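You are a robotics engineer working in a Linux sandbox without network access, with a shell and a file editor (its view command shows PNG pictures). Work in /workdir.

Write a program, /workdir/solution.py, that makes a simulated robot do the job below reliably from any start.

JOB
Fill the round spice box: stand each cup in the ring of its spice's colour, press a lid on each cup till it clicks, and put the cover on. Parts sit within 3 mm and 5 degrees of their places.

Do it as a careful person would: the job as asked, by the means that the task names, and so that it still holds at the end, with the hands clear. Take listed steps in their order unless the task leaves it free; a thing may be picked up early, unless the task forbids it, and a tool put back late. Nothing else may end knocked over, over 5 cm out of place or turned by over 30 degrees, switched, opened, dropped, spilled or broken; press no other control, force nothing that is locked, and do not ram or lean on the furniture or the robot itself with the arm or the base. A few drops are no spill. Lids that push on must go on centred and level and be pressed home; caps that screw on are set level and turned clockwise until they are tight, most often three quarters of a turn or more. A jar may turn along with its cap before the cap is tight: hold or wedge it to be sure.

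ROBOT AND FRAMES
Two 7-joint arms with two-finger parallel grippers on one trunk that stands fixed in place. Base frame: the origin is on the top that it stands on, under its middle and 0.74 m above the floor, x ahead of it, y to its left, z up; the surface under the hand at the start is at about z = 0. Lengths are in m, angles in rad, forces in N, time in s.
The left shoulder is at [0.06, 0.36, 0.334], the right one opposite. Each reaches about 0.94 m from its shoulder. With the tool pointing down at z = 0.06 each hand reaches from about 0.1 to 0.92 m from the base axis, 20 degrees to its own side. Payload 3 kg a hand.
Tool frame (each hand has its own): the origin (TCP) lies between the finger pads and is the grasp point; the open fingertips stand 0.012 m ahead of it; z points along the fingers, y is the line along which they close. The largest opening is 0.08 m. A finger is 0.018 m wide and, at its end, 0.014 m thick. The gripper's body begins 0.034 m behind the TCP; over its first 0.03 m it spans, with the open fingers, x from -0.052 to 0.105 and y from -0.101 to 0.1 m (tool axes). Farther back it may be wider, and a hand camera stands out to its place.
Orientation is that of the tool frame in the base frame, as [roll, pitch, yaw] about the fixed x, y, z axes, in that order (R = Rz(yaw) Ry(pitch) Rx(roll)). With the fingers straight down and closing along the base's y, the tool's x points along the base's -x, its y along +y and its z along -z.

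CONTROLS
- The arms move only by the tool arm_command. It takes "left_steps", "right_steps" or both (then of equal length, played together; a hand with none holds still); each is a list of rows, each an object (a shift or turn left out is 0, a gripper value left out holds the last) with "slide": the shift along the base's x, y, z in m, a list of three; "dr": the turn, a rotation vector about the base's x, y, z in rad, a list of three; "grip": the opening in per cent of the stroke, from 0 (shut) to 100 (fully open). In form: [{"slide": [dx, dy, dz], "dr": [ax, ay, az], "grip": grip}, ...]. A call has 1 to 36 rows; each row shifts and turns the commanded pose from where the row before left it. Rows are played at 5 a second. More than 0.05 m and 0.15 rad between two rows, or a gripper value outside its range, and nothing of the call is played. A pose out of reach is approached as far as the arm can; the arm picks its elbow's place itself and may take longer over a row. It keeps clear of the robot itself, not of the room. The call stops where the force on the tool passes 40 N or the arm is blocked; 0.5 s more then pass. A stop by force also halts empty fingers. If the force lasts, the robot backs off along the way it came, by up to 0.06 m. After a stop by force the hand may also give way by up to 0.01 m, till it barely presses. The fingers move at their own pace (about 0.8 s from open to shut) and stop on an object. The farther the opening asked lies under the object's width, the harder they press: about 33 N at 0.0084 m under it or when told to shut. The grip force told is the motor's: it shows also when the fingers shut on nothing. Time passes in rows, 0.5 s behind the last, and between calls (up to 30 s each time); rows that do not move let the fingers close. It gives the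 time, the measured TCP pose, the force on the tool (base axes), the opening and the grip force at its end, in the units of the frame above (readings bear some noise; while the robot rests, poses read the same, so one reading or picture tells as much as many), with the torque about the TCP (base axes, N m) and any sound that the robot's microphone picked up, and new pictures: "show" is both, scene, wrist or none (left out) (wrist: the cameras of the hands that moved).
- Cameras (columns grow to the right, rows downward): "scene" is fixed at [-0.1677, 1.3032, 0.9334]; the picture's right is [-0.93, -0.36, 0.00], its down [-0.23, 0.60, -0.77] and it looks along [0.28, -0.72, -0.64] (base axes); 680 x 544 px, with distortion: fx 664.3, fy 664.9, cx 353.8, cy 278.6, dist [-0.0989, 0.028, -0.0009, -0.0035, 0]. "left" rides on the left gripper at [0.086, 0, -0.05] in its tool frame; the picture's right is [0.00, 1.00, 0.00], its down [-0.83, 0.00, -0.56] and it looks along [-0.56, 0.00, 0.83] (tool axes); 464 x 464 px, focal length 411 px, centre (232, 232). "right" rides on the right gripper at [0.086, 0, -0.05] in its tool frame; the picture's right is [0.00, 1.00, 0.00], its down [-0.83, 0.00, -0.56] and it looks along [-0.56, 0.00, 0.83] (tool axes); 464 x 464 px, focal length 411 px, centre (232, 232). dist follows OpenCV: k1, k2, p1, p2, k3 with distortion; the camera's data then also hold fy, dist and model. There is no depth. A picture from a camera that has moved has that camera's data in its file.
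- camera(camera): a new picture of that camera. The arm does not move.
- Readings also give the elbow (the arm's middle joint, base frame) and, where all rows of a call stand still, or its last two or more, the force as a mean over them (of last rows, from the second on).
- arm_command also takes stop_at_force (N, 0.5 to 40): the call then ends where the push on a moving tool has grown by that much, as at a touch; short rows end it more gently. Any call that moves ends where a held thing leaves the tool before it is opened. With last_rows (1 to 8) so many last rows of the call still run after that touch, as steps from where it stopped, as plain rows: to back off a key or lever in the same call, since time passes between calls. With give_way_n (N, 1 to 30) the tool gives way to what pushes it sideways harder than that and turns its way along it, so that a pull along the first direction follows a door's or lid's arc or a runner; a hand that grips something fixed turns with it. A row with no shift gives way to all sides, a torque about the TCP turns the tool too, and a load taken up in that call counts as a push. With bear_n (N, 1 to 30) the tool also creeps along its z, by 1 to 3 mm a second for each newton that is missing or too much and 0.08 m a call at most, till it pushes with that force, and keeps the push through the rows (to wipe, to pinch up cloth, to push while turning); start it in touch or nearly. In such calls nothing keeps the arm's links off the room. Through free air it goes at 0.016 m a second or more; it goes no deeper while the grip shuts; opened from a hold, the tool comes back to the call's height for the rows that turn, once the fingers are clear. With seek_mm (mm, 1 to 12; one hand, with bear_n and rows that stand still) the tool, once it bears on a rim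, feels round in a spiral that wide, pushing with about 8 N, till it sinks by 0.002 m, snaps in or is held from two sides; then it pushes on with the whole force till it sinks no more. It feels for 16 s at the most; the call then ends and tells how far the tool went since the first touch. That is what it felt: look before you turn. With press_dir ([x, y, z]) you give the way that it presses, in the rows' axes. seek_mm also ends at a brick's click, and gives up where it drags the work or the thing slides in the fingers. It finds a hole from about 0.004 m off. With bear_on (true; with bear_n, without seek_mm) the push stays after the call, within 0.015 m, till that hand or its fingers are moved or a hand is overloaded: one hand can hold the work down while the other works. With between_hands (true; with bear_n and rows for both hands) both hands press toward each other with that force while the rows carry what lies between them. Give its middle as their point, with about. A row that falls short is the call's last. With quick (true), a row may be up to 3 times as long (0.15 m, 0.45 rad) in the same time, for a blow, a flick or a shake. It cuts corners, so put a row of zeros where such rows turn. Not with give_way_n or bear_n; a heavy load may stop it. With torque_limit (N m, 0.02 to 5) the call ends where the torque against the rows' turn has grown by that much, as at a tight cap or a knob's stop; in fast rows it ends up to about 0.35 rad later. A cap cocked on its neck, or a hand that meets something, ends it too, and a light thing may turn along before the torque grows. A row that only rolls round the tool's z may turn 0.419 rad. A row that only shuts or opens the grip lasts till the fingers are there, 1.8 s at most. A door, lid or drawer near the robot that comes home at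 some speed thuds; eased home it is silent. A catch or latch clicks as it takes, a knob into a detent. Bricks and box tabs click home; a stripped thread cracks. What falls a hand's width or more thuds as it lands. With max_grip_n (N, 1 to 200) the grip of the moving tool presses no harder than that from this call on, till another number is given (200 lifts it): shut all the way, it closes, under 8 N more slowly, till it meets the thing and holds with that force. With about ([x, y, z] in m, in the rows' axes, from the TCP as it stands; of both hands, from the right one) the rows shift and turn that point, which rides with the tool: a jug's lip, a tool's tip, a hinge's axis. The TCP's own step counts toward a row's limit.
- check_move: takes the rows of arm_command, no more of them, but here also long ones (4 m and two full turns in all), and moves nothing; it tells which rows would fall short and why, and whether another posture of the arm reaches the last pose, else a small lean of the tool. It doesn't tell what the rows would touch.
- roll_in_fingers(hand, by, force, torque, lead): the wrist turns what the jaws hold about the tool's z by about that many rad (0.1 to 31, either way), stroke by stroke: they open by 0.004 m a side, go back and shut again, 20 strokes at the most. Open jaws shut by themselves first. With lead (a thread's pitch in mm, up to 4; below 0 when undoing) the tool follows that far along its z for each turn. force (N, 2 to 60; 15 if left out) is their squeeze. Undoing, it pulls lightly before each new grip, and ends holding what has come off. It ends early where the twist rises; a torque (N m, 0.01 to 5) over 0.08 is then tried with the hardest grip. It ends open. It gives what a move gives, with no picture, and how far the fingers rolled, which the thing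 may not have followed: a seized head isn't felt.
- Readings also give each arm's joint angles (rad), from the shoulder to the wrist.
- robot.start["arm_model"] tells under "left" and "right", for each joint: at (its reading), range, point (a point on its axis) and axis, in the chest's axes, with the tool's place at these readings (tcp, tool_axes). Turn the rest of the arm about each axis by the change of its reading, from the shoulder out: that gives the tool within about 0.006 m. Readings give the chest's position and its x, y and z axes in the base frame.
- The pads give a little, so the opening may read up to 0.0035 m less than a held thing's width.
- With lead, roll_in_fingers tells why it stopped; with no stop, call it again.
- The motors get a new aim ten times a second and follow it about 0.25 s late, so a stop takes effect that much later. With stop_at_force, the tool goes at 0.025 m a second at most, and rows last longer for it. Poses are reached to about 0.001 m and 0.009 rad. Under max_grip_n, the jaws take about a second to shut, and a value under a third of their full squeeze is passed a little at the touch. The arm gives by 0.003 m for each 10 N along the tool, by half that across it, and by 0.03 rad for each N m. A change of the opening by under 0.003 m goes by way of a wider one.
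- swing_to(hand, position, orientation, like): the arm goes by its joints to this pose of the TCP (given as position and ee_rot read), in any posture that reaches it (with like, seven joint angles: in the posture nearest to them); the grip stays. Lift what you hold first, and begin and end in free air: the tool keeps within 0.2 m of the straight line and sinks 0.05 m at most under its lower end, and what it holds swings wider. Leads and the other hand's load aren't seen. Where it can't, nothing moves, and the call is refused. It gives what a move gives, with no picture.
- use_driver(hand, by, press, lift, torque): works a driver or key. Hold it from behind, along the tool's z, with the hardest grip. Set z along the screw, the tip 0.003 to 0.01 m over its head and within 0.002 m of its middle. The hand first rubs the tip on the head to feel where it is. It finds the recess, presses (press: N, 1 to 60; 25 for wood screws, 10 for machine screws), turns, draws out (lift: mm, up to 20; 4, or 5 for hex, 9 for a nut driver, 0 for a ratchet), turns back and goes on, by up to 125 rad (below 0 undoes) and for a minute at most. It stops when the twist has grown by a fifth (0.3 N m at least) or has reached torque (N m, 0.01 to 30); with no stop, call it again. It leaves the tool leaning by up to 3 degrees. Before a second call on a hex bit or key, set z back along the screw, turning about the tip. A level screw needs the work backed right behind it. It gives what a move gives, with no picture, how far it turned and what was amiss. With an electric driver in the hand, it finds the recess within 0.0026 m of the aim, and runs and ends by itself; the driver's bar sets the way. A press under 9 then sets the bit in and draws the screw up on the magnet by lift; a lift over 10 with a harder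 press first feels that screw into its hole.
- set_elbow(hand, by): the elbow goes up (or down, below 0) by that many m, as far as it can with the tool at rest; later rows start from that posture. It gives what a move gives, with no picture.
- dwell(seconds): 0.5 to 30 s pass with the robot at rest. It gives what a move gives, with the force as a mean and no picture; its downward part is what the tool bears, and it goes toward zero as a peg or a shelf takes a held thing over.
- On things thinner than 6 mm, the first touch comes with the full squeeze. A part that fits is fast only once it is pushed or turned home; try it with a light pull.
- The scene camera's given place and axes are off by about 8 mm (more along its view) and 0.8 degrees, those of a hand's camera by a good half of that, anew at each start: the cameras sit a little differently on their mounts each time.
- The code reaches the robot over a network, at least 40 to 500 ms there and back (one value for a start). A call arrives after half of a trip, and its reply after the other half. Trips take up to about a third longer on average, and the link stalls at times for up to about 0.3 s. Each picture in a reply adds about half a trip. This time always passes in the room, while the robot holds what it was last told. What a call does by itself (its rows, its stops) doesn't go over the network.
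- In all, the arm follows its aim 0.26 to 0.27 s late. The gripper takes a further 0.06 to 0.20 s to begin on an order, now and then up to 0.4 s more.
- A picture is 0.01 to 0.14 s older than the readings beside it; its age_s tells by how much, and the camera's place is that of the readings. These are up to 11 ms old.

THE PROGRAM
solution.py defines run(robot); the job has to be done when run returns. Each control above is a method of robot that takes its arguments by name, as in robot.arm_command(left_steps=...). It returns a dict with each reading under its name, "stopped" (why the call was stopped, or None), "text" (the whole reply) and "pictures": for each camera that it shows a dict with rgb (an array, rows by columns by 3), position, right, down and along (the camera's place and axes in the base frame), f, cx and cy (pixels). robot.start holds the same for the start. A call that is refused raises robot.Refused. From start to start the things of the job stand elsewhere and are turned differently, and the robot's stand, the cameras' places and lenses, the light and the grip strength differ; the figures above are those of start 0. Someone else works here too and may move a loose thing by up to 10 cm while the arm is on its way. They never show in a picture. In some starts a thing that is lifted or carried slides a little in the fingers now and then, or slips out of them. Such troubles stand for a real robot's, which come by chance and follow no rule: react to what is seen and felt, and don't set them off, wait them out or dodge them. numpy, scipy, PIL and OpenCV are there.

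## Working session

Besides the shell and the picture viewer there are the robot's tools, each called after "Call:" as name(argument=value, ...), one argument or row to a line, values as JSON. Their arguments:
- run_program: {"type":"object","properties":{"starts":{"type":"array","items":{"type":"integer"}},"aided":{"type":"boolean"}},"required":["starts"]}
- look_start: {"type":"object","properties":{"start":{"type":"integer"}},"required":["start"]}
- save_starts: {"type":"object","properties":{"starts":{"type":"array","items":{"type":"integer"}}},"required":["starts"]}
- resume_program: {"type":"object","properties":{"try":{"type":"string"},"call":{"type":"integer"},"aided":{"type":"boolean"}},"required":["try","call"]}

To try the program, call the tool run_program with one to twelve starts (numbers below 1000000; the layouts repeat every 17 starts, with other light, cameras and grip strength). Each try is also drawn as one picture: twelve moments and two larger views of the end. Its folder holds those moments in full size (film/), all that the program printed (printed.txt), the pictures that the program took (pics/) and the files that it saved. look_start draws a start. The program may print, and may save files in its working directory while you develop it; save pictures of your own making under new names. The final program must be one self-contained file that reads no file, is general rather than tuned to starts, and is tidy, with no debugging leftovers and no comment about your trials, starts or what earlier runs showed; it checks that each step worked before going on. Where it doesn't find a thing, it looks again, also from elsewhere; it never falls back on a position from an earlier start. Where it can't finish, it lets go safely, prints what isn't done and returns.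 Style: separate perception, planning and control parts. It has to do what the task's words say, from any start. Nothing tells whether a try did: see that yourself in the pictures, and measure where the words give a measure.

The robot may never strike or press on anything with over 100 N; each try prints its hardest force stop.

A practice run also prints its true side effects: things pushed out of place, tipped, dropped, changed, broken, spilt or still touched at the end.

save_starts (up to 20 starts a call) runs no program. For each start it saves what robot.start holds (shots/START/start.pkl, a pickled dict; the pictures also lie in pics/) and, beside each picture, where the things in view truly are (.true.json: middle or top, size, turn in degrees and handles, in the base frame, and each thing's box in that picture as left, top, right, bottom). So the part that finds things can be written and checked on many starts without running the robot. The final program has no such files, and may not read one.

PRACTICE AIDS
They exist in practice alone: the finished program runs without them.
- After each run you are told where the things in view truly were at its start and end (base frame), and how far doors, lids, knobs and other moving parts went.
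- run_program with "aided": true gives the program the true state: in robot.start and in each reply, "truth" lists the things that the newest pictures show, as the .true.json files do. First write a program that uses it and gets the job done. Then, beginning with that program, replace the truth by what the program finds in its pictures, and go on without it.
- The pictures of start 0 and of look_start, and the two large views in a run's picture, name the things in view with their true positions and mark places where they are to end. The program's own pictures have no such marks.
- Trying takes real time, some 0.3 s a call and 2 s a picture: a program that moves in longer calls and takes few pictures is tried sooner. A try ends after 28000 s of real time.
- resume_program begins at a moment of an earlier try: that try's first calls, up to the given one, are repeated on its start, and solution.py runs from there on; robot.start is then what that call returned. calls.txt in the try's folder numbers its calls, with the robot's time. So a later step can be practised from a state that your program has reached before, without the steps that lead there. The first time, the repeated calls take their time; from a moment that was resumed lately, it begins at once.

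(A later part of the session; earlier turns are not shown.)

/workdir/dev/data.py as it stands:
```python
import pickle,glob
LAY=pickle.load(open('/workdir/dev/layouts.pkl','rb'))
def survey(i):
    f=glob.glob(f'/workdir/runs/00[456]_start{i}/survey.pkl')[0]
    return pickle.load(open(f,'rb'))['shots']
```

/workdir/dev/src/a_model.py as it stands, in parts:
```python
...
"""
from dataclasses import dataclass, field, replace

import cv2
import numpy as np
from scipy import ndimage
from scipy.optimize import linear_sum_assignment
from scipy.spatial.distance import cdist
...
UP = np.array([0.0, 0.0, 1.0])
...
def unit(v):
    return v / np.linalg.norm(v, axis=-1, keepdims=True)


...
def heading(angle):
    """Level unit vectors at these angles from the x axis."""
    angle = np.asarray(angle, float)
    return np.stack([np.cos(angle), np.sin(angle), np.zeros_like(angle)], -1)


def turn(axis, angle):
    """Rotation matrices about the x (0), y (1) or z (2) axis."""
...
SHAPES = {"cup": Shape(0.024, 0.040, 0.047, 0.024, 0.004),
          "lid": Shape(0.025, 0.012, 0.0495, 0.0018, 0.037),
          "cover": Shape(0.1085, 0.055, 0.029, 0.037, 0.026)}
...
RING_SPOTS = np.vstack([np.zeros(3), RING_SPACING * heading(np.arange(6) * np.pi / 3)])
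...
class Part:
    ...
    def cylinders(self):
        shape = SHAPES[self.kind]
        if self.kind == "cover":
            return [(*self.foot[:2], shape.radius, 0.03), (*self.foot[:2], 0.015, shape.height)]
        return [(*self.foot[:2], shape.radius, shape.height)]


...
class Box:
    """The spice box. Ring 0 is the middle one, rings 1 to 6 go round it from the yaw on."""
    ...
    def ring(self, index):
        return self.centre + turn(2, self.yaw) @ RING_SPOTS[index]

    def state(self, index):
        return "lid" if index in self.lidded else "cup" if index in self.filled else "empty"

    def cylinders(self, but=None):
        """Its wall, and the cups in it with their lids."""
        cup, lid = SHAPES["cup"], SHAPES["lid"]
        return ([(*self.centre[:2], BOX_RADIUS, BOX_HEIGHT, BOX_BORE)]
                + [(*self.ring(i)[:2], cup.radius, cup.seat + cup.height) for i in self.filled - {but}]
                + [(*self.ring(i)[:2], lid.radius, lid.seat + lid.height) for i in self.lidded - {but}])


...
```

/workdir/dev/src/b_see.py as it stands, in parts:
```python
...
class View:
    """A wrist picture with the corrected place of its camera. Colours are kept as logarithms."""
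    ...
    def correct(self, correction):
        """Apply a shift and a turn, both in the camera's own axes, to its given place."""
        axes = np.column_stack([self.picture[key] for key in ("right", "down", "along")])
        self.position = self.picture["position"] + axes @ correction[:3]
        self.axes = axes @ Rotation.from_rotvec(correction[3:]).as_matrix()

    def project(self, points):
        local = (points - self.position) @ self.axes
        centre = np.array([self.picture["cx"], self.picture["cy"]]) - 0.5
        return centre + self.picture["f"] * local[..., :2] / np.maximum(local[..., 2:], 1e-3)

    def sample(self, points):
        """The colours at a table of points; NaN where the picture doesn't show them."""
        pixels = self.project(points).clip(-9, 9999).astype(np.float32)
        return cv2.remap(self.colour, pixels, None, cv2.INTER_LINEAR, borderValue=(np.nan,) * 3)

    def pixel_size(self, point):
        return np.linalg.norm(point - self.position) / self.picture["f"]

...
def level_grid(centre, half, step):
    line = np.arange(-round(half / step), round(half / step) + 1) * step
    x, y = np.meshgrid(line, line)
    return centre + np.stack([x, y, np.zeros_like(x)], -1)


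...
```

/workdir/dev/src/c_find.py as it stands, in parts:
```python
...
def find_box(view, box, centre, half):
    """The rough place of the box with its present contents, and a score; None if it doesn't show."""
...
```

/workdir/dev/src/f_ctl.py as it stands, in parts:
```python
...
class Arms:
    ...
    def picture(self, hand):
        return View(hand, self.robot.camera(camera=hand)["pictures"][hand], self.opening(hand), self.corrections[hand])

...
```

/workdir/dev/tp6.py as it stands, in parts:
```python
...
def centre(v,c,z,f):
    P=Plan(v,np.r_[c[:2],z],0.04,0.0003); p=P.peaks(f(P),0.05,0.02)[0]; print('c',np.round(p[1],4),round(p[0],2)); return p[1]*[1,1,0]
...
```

View /workdir/dev/a.png

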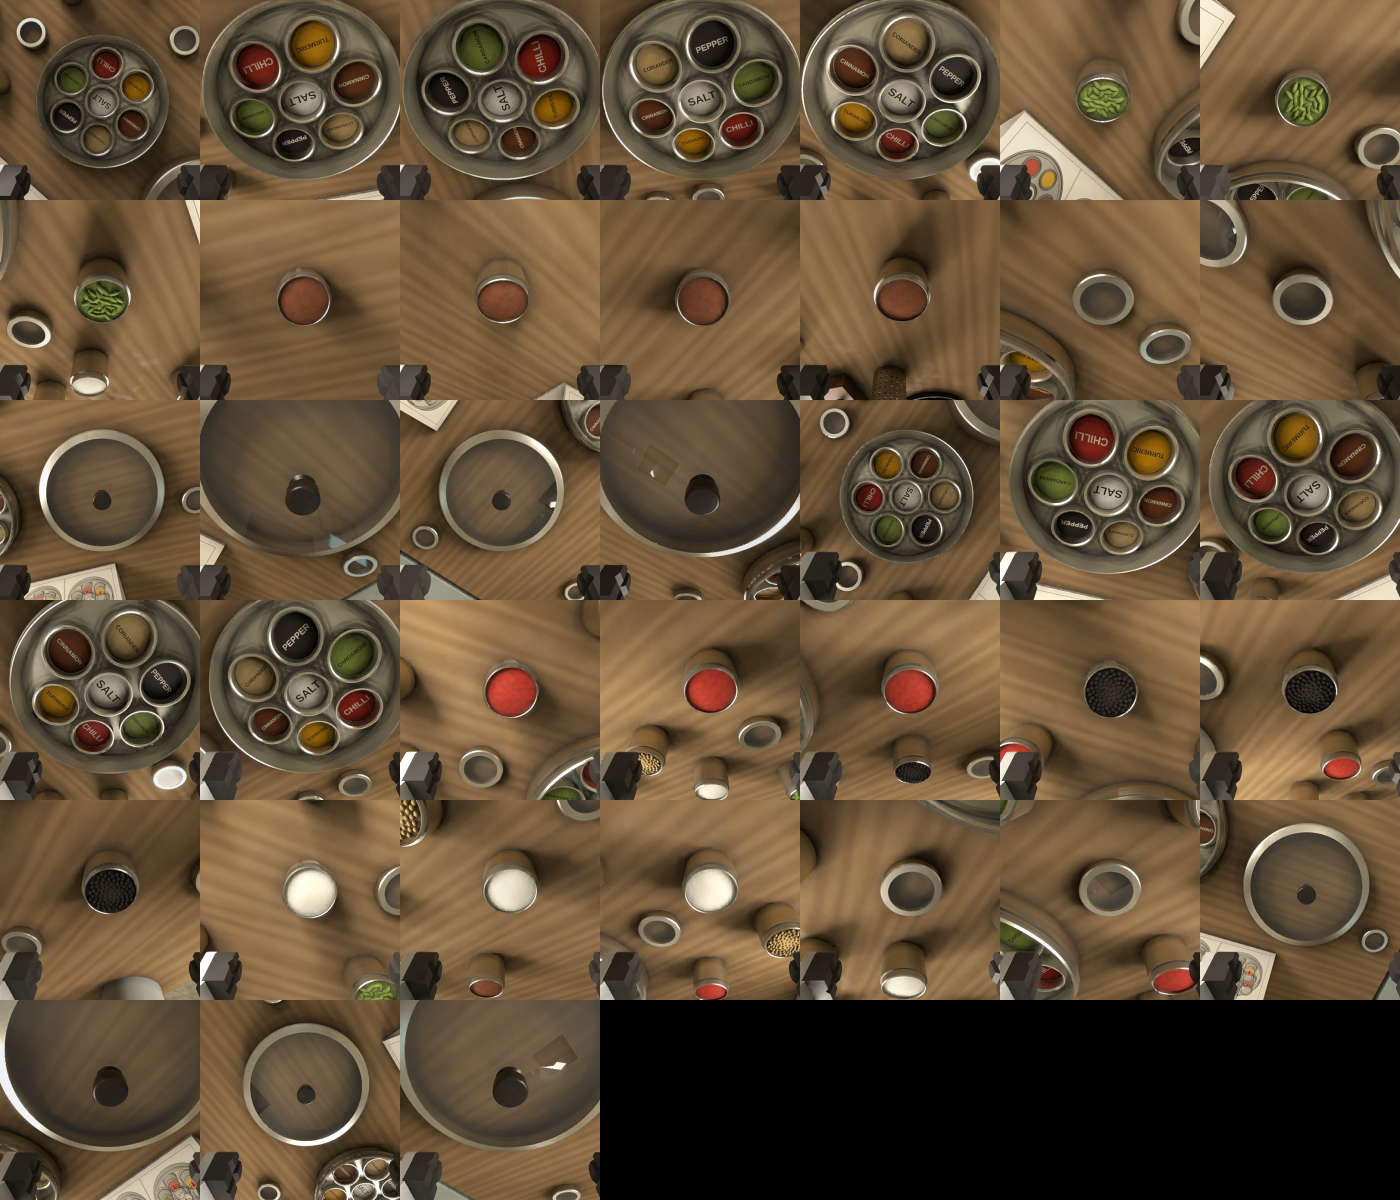

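```bash
cd /workdir; cat > dev/src/d_measure.py <<'EOF'


# The circular edges of each thing: radius, height over its foot, and the half of the circle
# that shows (1: towards the camera, -1: away from it, 0: both).
EDGES = {
    "ring": ((0.0247, 0.0156, 0), (0.0263, 0.0173, 0), (0.0279, 0.0172, 0), (0.0235, 0.0054, -1)),
    "cup": ((0.0219, 0.039, 0), (0.024, 0.033, 1)),
    "lid": ((0.018, 0.012, 0), (0.025, 0.011, 0)),
    "cover": ((0.091, 0.028, 0),),
}


def circle_points(circles, foot, axis, eye):
    """Points on the visible edges of a round thing, from its foot, and the edges' directions there."""
    across = unit(np.cross(axis, [0.3, 0.9, 0.1]))
    frame = np.array([across, np.cross(axis, across), axis])
    points, tangents = [], []
    for radius, height, half in circles:
        outward = heading(np.linspace(0, 2 * np.pi, 72 if radius < 0.05 else 200, endpoint=False)) @ frame
        sight = unit(eye - foot - height * axis - radius * outward)
        outward = outward[half * (outward * sight).sum(1) >= 0]
        points.append(radius * outward + height * axis)
        tangents.append(np.cross(axis, outward))
    return np.vstack(points), np.vstack(tangents)


def in_plain_sight(points, eye, cylinders):
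    """Which points no upright cylinder hides from the eye."""
    clear = np.ones(len(points), bool)
    for x, y, radius, top, *bore in cylinders:
        run = (eye - points)[:, :2] * (np.clip(top - points[:, 2], 0, None) / (eye[2] - points[:, 2]))[:, None]
        start = points[:, :2] - (x, y)
        if bore:
            clear &= np.linalg.norm(start + run, axis=1) < bore[0]
        else:
            share = np.clip(-(start * run).sum(1) / ((run ** 2).sum(1) + 1e-12), 0, 1)
            clear &= (np.linalg.norm(start + share[:, None] * run, axis=1) > radius) | (points[:, 2] > top)
    return clear


def edge_agreement(view, points, tangents):
    """For rows of outlines (n, m, 3): how well the picture's edges run along each (up to 1)."""
    pixels = view.project(points)
    along = unit(view.project(points + 1e-4 * tangents) - pixels)
    field = cv2.remap(view.edges, np.float32(pixels).clip(-9, 9999), None, cv2.INTER_LINEAR)
    doubled = np.stack([along[..., 1] ** 2 - along[..., 0] ** 2, -2 * along[..., 0] * along[..., 1]], -1)
    return (field * doubled).sum(2).mean(1)


@dataclass
class Fix:
    """A measured place, how well the edges agree with it, and the share of them that showed."""
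    foot: np.ndarray
    score: float
    shown: float


def locate(view, kind, foot, reach, cylinders=()):
    """The exact place of an upright thing that stands within reach of this foot, at its height."""
    points, tangents = circle_points(EDGES[kind], foot, UP, view.position)
    seen = in_plain_sight(foot + points, view.position, cylinders) & ~np.isnan(view.sample((foot + points)[None])[0, :, 0])
    if seen.sum() < 30:
        return Fix(foot, 0.0, 0.0)
    step = view.pixel_size(foot)
    for half, step in ((reach, step), (step, step / 5)):
        feet = level_grid(foot, half, step).reshape(-1, 3)
        scores = edge_agreement(view, feet[:, None] + points[seen], tangents[seen])
        foot = feet[scores.argmax()]
    return Fix(foot, scores.max(), seen.mean())


def locate_rings(view, box, reach):
    """A fix of what is uppermost in each ring: the ring itself, a cup or a lid."""
    fixes = []
    for i in range(7):
        kind = "ring" if box.state(i) == "empty" else box.state(i)
        height = SHAPES[kind].seat if kind in SHAPES else 0
        fixes.append(locate(view, kind, box.ring(i) + height * UP, reach, box.cylinders(but=i)))
    return fixes


def fitted_box(box, fixes):
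    """The box laid over the fixes of its rings; None unless three of them agree with it."""
    weights = np.array([fix.shown ** 2 * (fix.score > 0.2) * (1.0 if box.state(i) == "empty" else 0.3)
                        for i, fix in enumerate(fixes)])
    if (weights > 0.02).sum() < 3:
        return None
    feet = np.array([fix.foot[:2] for fix in fixes])

    def misses(pose):
        return pose[:2] + RING_SPOTS[:, :2] @ turn(2, pose[2])[:2, :2].T - feet

    pose = least_squares(lambda pose: (misses(pose) * np.sqrt(weights)[:, None]).ravel(), [*box.centre[:2], box.yaw],
                         loss="soft_l1", f_scale=0.0002).x
    if ((np.linalg.norm(misses(pose), axis=1) < 0.002) & (weights > 0.02)).sum() < 3:
        return None
    return replace(box, centre=np.r_[pose[:2], 0], yaw=pose[2])


def calibrate(views, box):
    """The correction of a camera's place that makes its pictures of the box agree.

    Gives the correction, the box as they show it, and the usual miss that is left.
    """
    correction = views[0].correction
    for reach in (0.004, 0.002, 0.0015):
        sightings = []
        for view in views:
            view.correct(correction)
            rough = find_box(view, box, box.centre, 0.125) if reach > 0.003 else (0, box)
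            for i, fix in enumerate(locate_rings(view, rough[1], reach) if rough else []):
                height = {"empty": 0.0165, "cup": 0.041, "lid": 0.049}[box.state(i)]
                if fix.score > 0.25 and fix.shown > 0.7:
                    sightings.append((view, i, height, view.project(np.r_[fix.foot[:2], height])))
        if len(sightings) < 8:
            return None

        def misses(values):
            trial = replace(box, centre=np.r_[values[6:8], 0], yaw=values[8])
            for view in views:
                view.correct(values[:6])
            return np.concatenate([view.project(trial.ring(i) + height * UP) - pixel for view, i, height, pixel in sightings]
                                  + [0.3 * values[:6] / (0.005, 0.005, 0.005, 0.008, 0.008, 0.008)])

        fit = least_squares(misses, [*correction, *box.centre[:2], box.yaw], loss="soft_l1", f_scale=0.4, x_scale=1e-3)
        correction, box = fit.x[:6], replace(box, centre=np.r_[fit.x[6:8], 0], yaw=fit.x[8])
    return correction, box, np.percentile(np.abs(fit.fun[:-6]), 80)
EOF
python3 - <<'EOF'
s=open('/workdir/dev/src/b_see.py').read()
s=s.replace('''        self.position = self.picture["position"] + axes @ correction[:3]''','''        self.correction = correction
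        self.position = self.picture["position"] + axes @ correction[:3]''')
s=s.replace('''    def pixel_size(self, point):''','''    @cached_property
    def edges(self):
        """At each pixel the direction across an edge, as a doubled angle, up to 1 long for a strong one."""
        smooth = cv2.GaussianBlur(self.colour, (3, 3), 0.6)
        slope = (cv2.Scharr(smooth, -1, 1, 0) + 1j * cv2.Scharr(smooth, -1, 0, 1)) / 32
        power = (np.abs(slope) ** 2).sum(2)
        doubled = (slope ** 2).sum(2) / (0.5 * power + 1.2 * cv2.GaussianBlur(power, (7, 7), 1.5) + 0.03 ** 2)
        return np.nan_to_num(np.dstack([doubled.real, doubled.imag])).astype(np.float32)

    def pixel_size(self, point):''')
open('/workdir/dev/src/b_see.py','w').write(s)
s=open('/workdir/dev/src/a_model.py').read()
s=s.replace("import linear_sum_assignment","import least_squares, linear_sum_assignment").replace("field, replace\n","field, replace\nfrom functools import cached_property\n")
open('/workdir/dev/src/a_model.py','w').write(s)
EOF
cat > dev/load.py <<'EOF'
import sys,time,pickle,glob; sys.path.insert(0,'/workdir/dev')
for _f in sorted(glob.glob('/workdir/dev/src/*.py')): exec(compile(open(_f).read(),_f,'exec'))
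from data import *
np.set_printoptions(precision=3,suppress=True,linewidth=200)
EOF
cat > dev/tm1.py <<'EOF'
exec(open('dev/load.py').read())
S=pickle.load(open('runs/013_start19/shots.pkl','rb')); S2=pickle.load(open('runs/012_start2/shots.pkl','rb'))
box=Box(np.array([0.365,-0.06,0]),np.radians(-86),('salt','cardamom','pepper','coriander','cinnamon','turmeric','chilli'))
C={}
for name,sh in (('right',[s for s in S if s['hand']=='right']),('left',[s for s in S if s['hand']=='left']),('old',S2)):
    for sel in (slice(0,9),slice(1,5,2),slice(2,5,2),slice(0,3)):
        V=[View('x',s['pic'],0.08,np.zeros(6)) for s in sh if s['tag']=='box'][sel]
        t=time.time(); c,b,m=calibrate(V,box); print(name,len(V),c*1e3,b.centre*1e3,round(np.degrees(b.yaw),2),round(m,2),round(time.time()-t,1))
        C.setdefault(name,c)
print(np.load('dev/cal012.npy')*1e3)
pickle.dump(C,open('dev/cal013.pkl','wb'))
V=[View('x',s['pic'],0.08,C['right']) for s in S if s['tag']=='box' and s['hand']=='right']
for v in V:
    F=locate_rings(v,b,0.002); print([round(f.score,2) for f in F],[round(f.shown,2) for f in F],np.array([(f.foot-b.ring(i))[:2] for i,f in enumerate(F)]).ravel().round(5)*1e3)
EOF
python3 dev/tm1.py
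```

```text
right 5 [-2.877 -0.784  4.484  9.927  2.523 -8.376] [366.779 -62.399   0.   ] -86.0 0.2 3.5
right 2 [-1.998 -1.288  4.51   7.508 -1.849 -0.445] [366.85  -62.487   0.   ] -86.5 0.12 1.5
right 2 [-1.775 -1.318  4.609  7.565 -2.492 -0.721] [366.72  -62.314   0.   ] -86.49 0.13 1.4
right 3 [-3.075 -0.916  4.416  9.775  3.159 -6.417] [366.749 -62.453   0.   ] -86.08 0.11 2.1
left 5 [-7.761  7.98   3.729 10.165 -7.718 -2.228] [367.242 -62.379   0.   ] -85.99 0.32 3.1
left 2 [-7.86   5.689  3.941 -0.357 -7.097 -1.558] [367.211 -62.391   0.   ] -85.99 0.07 1.2
left 2 [-7.805  5.499  3.864 -1.682 -7.813 -1.762] [367.265 -62.342   0.   ] -86.01 0.03 1.3
left 3 [-8.124  8.379  3.812 11.406 -6.217 -4.191] [367.346 -62.434   0.   ] -85.86 0.31 1.9
old 8 [-2.356  1.794 -2.746  5.665  3.07  -3.332] [366.823 -61.916   0.   ] -86.03 0.37 5.1
old 2 [-2.481  0.941 -2.72   2.374  2.55   0.502] [367.    -61.899   0.   ] -86.32 0.1 1.1
old 2 [-2.139  1.052 -2.642  2.516  2.271  0.628] [366.762 -61.88    0.   ] -86.31 0.15 1.2
old 3 [ 0.612  0.873 -2.724  3.609  1.828  2.055] [364.792 -60.164   0.   ] -86.34 0.17 1.8
[-2.321  1.995 -2.496  6.311  2.93  -2.996]
[np.float64(0.56), np.float64(0.63), np.float64(0.63), np.float64(0.59), np.float64(0.63), np.float64(0.63), np.float64(0.64)] [np.float64(1.0), np.float64(1.0), np.float64(1.0), np.float64(1.0), np.float64(1.0), np.float64(1.0), np.float64(1.0)] [ 1.97 -2.27  2.31 -2.16  2.16 -1.85  1.86 -2.01  1.71 -2.17  2.02 -2.48  2.17 -2.48]
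[np.float64(0.66), np.float64(0.68), np.float64(0.69), np.float64(0.7), np.float64(0.7), np.float64(0.69), np.float64(0.71)] [np.float64(1.0), np.float64(1.0), np.float64(1.0), np.float64(1.0), np.float64(1.0), np.float64(1.0), np.float64(1.0)] [ 2.03 -2.24  2.29 -2.29  2.2  -1.83  1.78 -1.9   1.61 -2.25  1.88 -2.47  2.26 -2.57]
[np.float64(0.63), np.float64(0.69), np.float64(0.71), np.float64(0.71), np.float64(0.67), np.float64(0.66), np.float64(0.73)] [np.float64(1.0), np.float64(1.0), np.float64(1.0), np.float64(1.0), np.float64(1.0), np.float64(1.0), np.float64(1.0)] [ 1.93 -2.14  2.38 -2.08  2.18 -1.74  1.68 -1.93  1.47 -2.33  1.71 -2.51  2.14 -2.55]
[np.float64(0.63), np.float64(0.71), np.float64(0.76), np.float64(0.74), np.float64(0.73), np.float64(0.65), np.float64(0.67)] [np.float64(1.0), np.float64(1.0), np.float64(1.0), np.float64(1.0), np.float64(1.0), np.float64(1.0), np.float64(1.0)] [ 2.04 -2.36  2.36 -2.26  2.17 -1.97  1.86 -2.07  1.74 -2.32  1.98 -2.47  2.39 -2.39]
[np.float64(0.6), np.float64(0.7), np.float64(0.76), np.float64(0.7), np.float64(0.79), np.float64(0.69), np.float64(0.7)] [np.float64(1.0), np.float64(1.0), np.float64(1.0), np.float64(1.0), np.float64(1.0), np.float64(1.0), np.float64(1.0)] [ 1.82 -2.14  2.25 -2.25  2.12 -1.91  1.77 -1.77  1.56 -2.08  1.75 -2.33  2.09 -2.46]/workdir/dev/src/b_see.py:42: RuntimeWarning: invalid value encountered in divide
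  doubled = (slope ** 2).sum(2) / (0.5 * power + 1.2 * cv2.GaussianBlur(power, (7, 7), 1.5) + 0.03 ** 2)
```

```bash
cd /workdir && ls dev dev/src runs && wc dev/src/*.py && cat dev/build.sh && cat dev/src/a_model.py
```

```text
dev:
a.png
b.png
base.py
build.sh
cal012.npy
cal013.pkl
cand.pkl
data.py
edges.py
h00.png
h01.png
h02.png
h03.png
h04.png
h05.png
h06.png
h07.png
h08.png
h09.png
h10.png
h11.png
h12.png
h13.png
h14.png
h15.png
h16.png
heights0.pkl
heights1.pkl
kin.py
lay.py
layouts.pkl
load.py
m0.png
m12.png
m16.png
m4.png
m8.png
mont.py
o0.png
o1.png
o13.png
o2.png
o3.png
o4.png
o5.png
o6.png
o7.png
src
t1.py
t2.py
t3.py
tile.py
tk.py
tm1.py
tp1.py
tp2.py
tp3.py
tp4.py
tp5.py
tp6.py
tp7.py
tq.py
x.py

dev/src:
a_model.py
b_see.py
c_find.py
d_measure.py
e_plan.py
f_ctl.py

runs:
002_start2
003_start2
004_start0
005_start1
005_start2
005_start3
005_start4
005_start5
005_start6
005_start7
005_start8
006_start10
006_start11
006_start12
006_start13
006_start14
006_start15
006_start16
006_start9
007_start3
008_start3
009_start3
010_start13
011_start10
012_start2
013_start19
  276  1706 12263 dev/src/a_model.py
  103   614  5306 dev/src/b_see.py
  166  1077  8856 dev/src/c_find.py
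  127   749  5963 dev/src/d_measure.py
  299  1869 15956 dev/src/e_plan.py
   55   232  2582 dev/src/f_ctl.py
 1026  6247 50926 total
#!/bin/bash
# usage: build.sh [extra files]; concatenates the sources into solution.py
cd /workdir; cat dev/src/*.py "$@" > solution.py; python3 -m py_compile solution.py && wc -l solution.py
"""Fill the round spice box: each cup into its ring, a lid on each cup, then the cover.

The file has five parts: the model of the robot and the things, perception (pictures to
places), planning (places to joint paths), control (paths and touches to robot calls) and
the job itself. Lengths are in m, angles in rad, forces in N.
"""
from dataclasses import dataclass, field, replace
from functools import cached_property

import cv2
import numpy as np
from scipy import ndimage
from scipy.optimize import least_squares, linear_sum_assignment
from scipy.spatial.distance import cdist
from scipy.spatial.transform import Rotation

# ======================================================================================
# Model: the robot
# ======================================================================================

HANDS = ("left", "right")
OTHER = {"left": "right", "right": "left"}
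UP = np.array([0.0, 0.0, 1.0])

# The left arm is the mirror image of the right one, so one chain serves for both.
MIRROR = {"left": np.array([1.0, -1.0, 1.0]), "right": np.ones(3)}
SHOULDER = np.array([0.06, -0.36, 0.334])
CHAIN = ((0, 0, 0), (0, 0, -1), (0, 0.316, 1), (0.0825, 0, 1),  # offset, length, quarter twists
         (-0.0825, 0.384, -1), (0, 0, 1), (0.088, 0, 1))
TOOL_LENGTH = 0.207
JOINT_SIGN = np.array([1, 1, 1, -1, 1, -1, 1.0])
JOINT_ZERO = np.array([0, 0, 0, 0, 0, np.pi, np.pi])
JOINT_LOW = np.array([-2.862, -1.727, -2.862, 0.105, -2.862, -0.575, -3.647])
JOINT_HIGH = np.array([2.862, 1.727, 2.862, 3.036, 2.862, 3.124, 2.076])
FULL_OPENING = 0.08
CAMERA_PLACE = np.array([0.086, 0.0, -0.05])
CAMERA_LEAN = 0.596  # between the camera's line of sight and the fingers

# Spheres that cover the arm: link (7 is the tool), centre in its frame, radius.
ARM_SPHERES = np.array([
    (0, 0, -.08, 0, .06), (0, 0, -.03, 0, .06), (0, 0, 0, -.07, .06), (0, 0, 0, -.12, .06),
    (0, 0, 0, -.17, .06), (1, 0, 0, .03, .06), (1, 0, 0, .08, .06), (1, 0, -.07, .03, .055),
    (1, 0, -.12, 0, .06), (1, 0, -.17, 0, .06), (2, 0, 0, -.1, .06), (2, 0, 0, -.06, .05),
    (2, .08, .06, 0, .055), (2, .08, .02, 0, .055), (3, 0, 0, .02, .055), (3, 0, 0, .06, .055),
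    (3, -.08, .06, 0, .055), (3, -.08, .095, 0, .06), (4, 0, 0, -.22, .06), (4, 0, .05, -.18, .05),
    (4, 0, .08, -.14, .035), (4, 0, .085, -.1, .035), (4, 0, .09, -.05, .035), (4, 0, .055, 0, .05),
    (4, 0, .08, 0, .05), (5, 0, 0, 0, .05), (5, .085, -.01, 0, .048), (5, .085, .035, 0, .048),
    (6, 0, 0, .07, .048), (6, 0, .06, .082, .03), (6, 0, -.06, .082, .03), (7, .095, 0, -.062, .022),
    (7, .055, 0, -.08, .015), (7, -.035, 0, -.062, .025), (7, 0, .035, -.01, .022), (7, 0, -.035, -.01, .022),
    *[(7, 0, y, z, .028) for y in (-.078, -.026, .026, .078) for z in (-.058, -.09)]])
SPHERE_LINK = ARM_SPHERES[:, 0].astype(int)
SPHERE_RADIUS = ARM_SPHERES[:, 4]
SELF_PAIRS = np.nonzero(SPHERE_LINK[:, None] - SPHERE_LINK[None, :] >= 3)

# Upright cylinders (x, y, radius, top) that cover the two arm bases and the mast between them.
STAND = np.array([(0.06, 0.36, 0.105, 0.16), (0.06, -0.36, 0.105, 0.16), (0, 0, 0.058, 0.07),
                  (0, 0, 0.05, 0.11), (-0.005, 0, 0.027, 0.2), (-0.03, 0, 0.027, 0.35),
                  (-0.06, 0, 0.04, 1.5)])


def unit(v):
    return v / np.linalg.norm(v, axis=-1, keepdims=True)


def wrap(angle):
    return (angle + np.pi) % (2 * np.pi) - np.pi


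def heading(angle):
    """Level unit vectors at these angles from the x axis."""
    angle = np.asarray(angle, float)
    return np.stack([np.cos(angle), np.sin(angle), np.zeros_like(angle)], -1)


def turn(axis, angle):
    """Rotation matrices about the x (0), y (1) or z (2) axis."""
    angle = np.asarray(angle, float)
    i, j = (axis + 1) % 3, (axis + 2) % 3
    m = np.zeros(angle.shape + (3, 3))
    m[..., axis, axis] = 1
    m[..., i, i] = m[..., j, j] = np.cos(angle)
    m[..., j, i] = np.sin(angle)
    m[..., i, j] = -np.sin(angle)
    return m


def tool_rotation(yaw, lean):
    """Fingers down and closing level; a positive lean lifts the camera's side of the hand."""
    return turn(2, yaw) @ turn(1, np.pi + np.asarray(lean))


def link_frames(hand, joints):
    """Axes (n, 8, 3, 3) and origins (n, 8, 3) of the seven links and the tool."""
    angles = np.atleast_2d(joints) * JOINT_SIGN + JOINT_ZERO
    axes, origins = np.empty((len(angles), 8, 3, 3)), np.empty((len(angles), 8, 3))
    rot, at = np.eye(3)[None], SHOULDER
    for i, (offset, length, twist) in enumerate(CHAIN):
        at = at + offset * rot[:, :, 0]
        rot = rot @ turn(0, twist * np.pi / 2) @ turn(2, angles[:, i])
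        at = at + length * rot[:, :, 2]
        axes[:, i], origins[:, i] = rot, at
    axes[:, 7], origins[:, 7] = rot * MIRROR[hand], at + TOOL_LENGTH * rot[:, :, 2]
    return axes * MIRROR[hand][:, None], origins * MIRROR[hand]


def tool_pose(hand, joints):
    axes, origins = link_frames(hand, joints)
    return origins[:, 7], axes[:, 7]


def arm_spheres(axes, origins):
    return origins[:, SPHERE_LINK] + np.einsum("nmij,mj->nmi", axes[:, SPHERE_LINK], ARM_SPHERES[:, 1:4])


def tool_jacobian(hand, joints):
    """Tool position, tool axes and the Jacobian (n, 6, 7) of shift and turn."""
    axes, origins = link_frames(hand, joints)
    spin = axes[:, :7, :, 2] * JOINT_SIGN[:, None] * MIRROR[hand][1]
    shift = np.cross(spin, origins[:, 7:] - origins[:, :7])
    return origins[:, 7], axes[:, 7], np.concatenate([shift, spin], 2).transpose(0, 2, 1)


def joint_margin(joints):
    return np.minimum(joints - JOINT_LOW, JOINT_HIGH - joints)


def all_postures(hand, position, rotation, last_joint):
    """The four joint solutions (4, n, 7) for tool poses and angles of the last joint; NaN if none."""
    position, rotation = position * MIRROR[hand], rotation * MIRROR[hand] * MIRROR[hand][:, None]
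    q7 = last_joint + np.pi
    wrist_axes = rotation @ turn(2, -q7) @ turn(0, -np.pi / 2)
    back = SHOULDER - (position - TOOL_LENGTH * rotation[:, :, 2] - CHAIN[6][0] * wrist_axes[:, :, 0])
    upper, fore = complex(-CHAIN[3][0], -CHAIN[2][1]), complex(CHAIN[4][0], CHAIN[4][1])
    solutions = []
    with np.errstate(invalid="ignore"):
        bend = np.arccos((abs(upper) ** 2 + abs(fore) ** 2 - (back ** 2).sum(1)) / (2 * abs(upper * fore)))
        q4 = wrap(np.angle(upper / fore) + bend)
        in_elbow = upper * np.exp(-1j * q4) - fore
        in_wrist = np.einsum("nji,nj->ni", wrist_axes, back)
        roll = np.arcsin(in_wrist[:, 2] / in_elbow.real)
        for q5 in (roll, np.pi - roll):
            q6 = np.arctan2(in_elbow.imag, in_elbow.real * np.cos(q5)) - np.arctan2(in_wrist[:, 1], in_wrist[:, 0])
            rest = turn(0, np.pi / 2) @ turn(2, q4) @ turn(1, q5) @ turn(2, q6)
            m = wrist_axes @ rest.transpose(0, 2, 1)
            for s in (1, -1):
                q1, q3 = np.arctan2(s * m[:, 1, 2], s * m[:, 0, 2]), np.arctan2(s * m[:, 2, 1], -s * m[:, 2, 0])
                solutions.append(np.stack([q1, s * np.arccos(m[:, 2, 2]), q3, q4, q5, q6, q7], 1))
    middle = (JOINT_LOW + JOINT_HIGH) / 2
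    return middle + wrap((np.array(solutions) - JOINT_ZERO) * JOINT_SIGN - middle)


def least_step(jacobian, error):
    """The smallest damped joint step that takes out the error."""
    flipped = jacobian.transpose(0, 2, 1)
    gram = jacobian @ flipped + 1e-5 * np.eye(jacobian.shape[1])
    step = (flipped @ np.linalg.solve(gram, error[..., None]))[..., 0]
    return step * np.minimum(1, 0.3 / (np.abs(step).max(1, keepdims=True) + 1e-9))


def nearest_posture(hand, position, rotation, joints):
    """Joints (n, 7) near the given ones that reach the tool poses, and whether they do."""
    joints = np.atleast_2d(joints)
    for _ in range(12):
        at, axes, jacobian = tool_jacobian(hand, joints)
        error = np.c_[position - at, Rotation.from_matrix(rotation @ axes.transpose(0, 2, 1)).as_rotvec()]
        if np.abs(error).max() < 2e-5:
            break
        joints = joints + least_step(jacobian, error)
    return joints, (np.abs(error).max(1) < 3e-4) & (joint_margin(joints).min(1) > 0.015)


def hand_outline(opening):
    """Points on the edges of the gripper, its camera and its fingers, in the tool frame."""
    body = [(x, y, -0.034) for x in (-0.021, 0.021) for y in np.linspace(-0.1, 0.1, 13)]
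    body += [(x, y, z) for x in (-0.025, 0.025) for y in np.linspace(-0.1, 0.1, 7) for z in (-0.065, -0.1)]
    body += [(-0.052, y, z) for y in (-0.018, 0, 0.018) for z in (-0.042, -0.08)]
    body += [(x, y, z) for y in (-0.015, 0.015) for x, z in ((0.111, -0.071), (0.105, -0.055), (0.087, -0.043))]
    sections = ((0.012, 0.014), (0.003, 0.014), (-0.006, 0.014), (-0.014, 0.02), (-0.022, 0.026))
    fingers = [(x, side * (opening / 2 + share * thick), z) for z, thick in sections for side in (-1, 1)
               for x, share in ((-0.009, 0), (0.009, 0), (-0.009, 1), (0, 1), (0.009, 1))]
    return np.array(body + fingers)


# ======================================================================================
# Model: the things
# ======================================================================================

@dataclass(frozen=True)
class Shape:
    radius: float
    height: float
    grip_width: float   # the opening that is read while it is held
    grip_height: float  # of the fingertips' lowest corner over its foot
    seat: float         # height of its foot when it is in its place


SHAPES = {"cup": Shape(0.024, 0.040, 0.047, 0.024, 0.004),
          "lid": Shape(0.025, 0.012, 0.0495, 0.0018, 0.037),
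          "cover": Shape(0.1085, 0.055, 0.029, 0.037, 0.026)}
BOX_RADIUS, BOX_BORE, BOX_HEIGHT, RING_SPACING = 0.1075, 0.1019, 0.035, 0.0637
SPICES = ("salt", "turmeric", "chilli", "cardamom", "pepper", "coriander", "cinnamon")
RING_SPOTS = np.vstack([np.zeros(3), RING_SPACING * heading(np.arange(6) * np.pi / 3)])


@dataclass(eq=False)
class Part:
    """A cup, a lid or the cover, standing on the table."""
    kind: str
    foot: np.ndarray
    spice: str = ""

    @property
    def name(self):
        return f"{self.spice} {self.kind}".strip()

    def cylinders(self):
        shape = SHAPES[self.kind]
        if self.kind == "cover":
            return [(*self.foot[:2], shape.radius, 0.03), (*self.foot[:2], 0.015, shape.height)]
        return [(*self.foot[:2], shape.radius, shape.height)]


@dataclass
class Box:
    """The spice box. Ring 0 is the middle one, rings 1 to 6 go round it from the yaw on."""
    centre: np.ndarray
    yaw: float
    spices: tuple = ()
    filled: set = field(default_factory=set)
    lidded: set = field(default_factory=set)

    def ring(self, index):
        return self.centre + turn(2, self.yaw) @ RING_SPOTS[index]

    def state(self, index):
        return "lid" if index in self.lidded else "cup" if index in self.filled else "empty"

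    def cylinders(self, but=None):
        """Its wall, and the cups in it with their lids."""
        cup, lid = SHAPES["cup"], SHAPES["lid"]
        return ([(*self.centre[:2], BOX_RADIUS, BOX_HEIGHT, BOX_BORE)]
                + [(*self.ring(i)[:2], cup.radius, cup.seat + cup.height) for i in self.filled - {but}]
                + [(*self.ring(i)[:2], lid.radius, lid.seat + lid.height) for i in self.lidded - {but}])


@dataclass(frozen=True, eq=False)
class Grip:
    """How a part sits in a hand: it is upright at this lean, with its foot here in the tool frame."""
    hand: str
    kind: str
    lean: float
    foot: np.ndarray

    @property
    def axis(self):
        return tool_rotation(0, self.lean)[2]

    def tool_poses(self, foot, yaw):
        rotation = tool_rotation(yaw, self.lean)
        return foot - rotation @ self.foot, rotation

    def outline(self):
        """Points round the part's foot, in the tool frame."""
        rim = SHAPES[self.kind].radius * heading(np.arange(12) * np.pi / 6)
        return self.foot + rim @ tool_rotation(0, self.lean)


@dataclass
class Scene:
    """All that is known of the loose things."""
    box: Box = None
    parts: list = field(default_factory=list)

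    def cylinders(self, but=None):
        return ([cylinder for part in self.parts if part is not but for cylinder in part.cylinders()]
                + [(*self.box.centre[:2], BOX_RADIUS, BOX_HEIGHT)] + self.box.cylinders())
```

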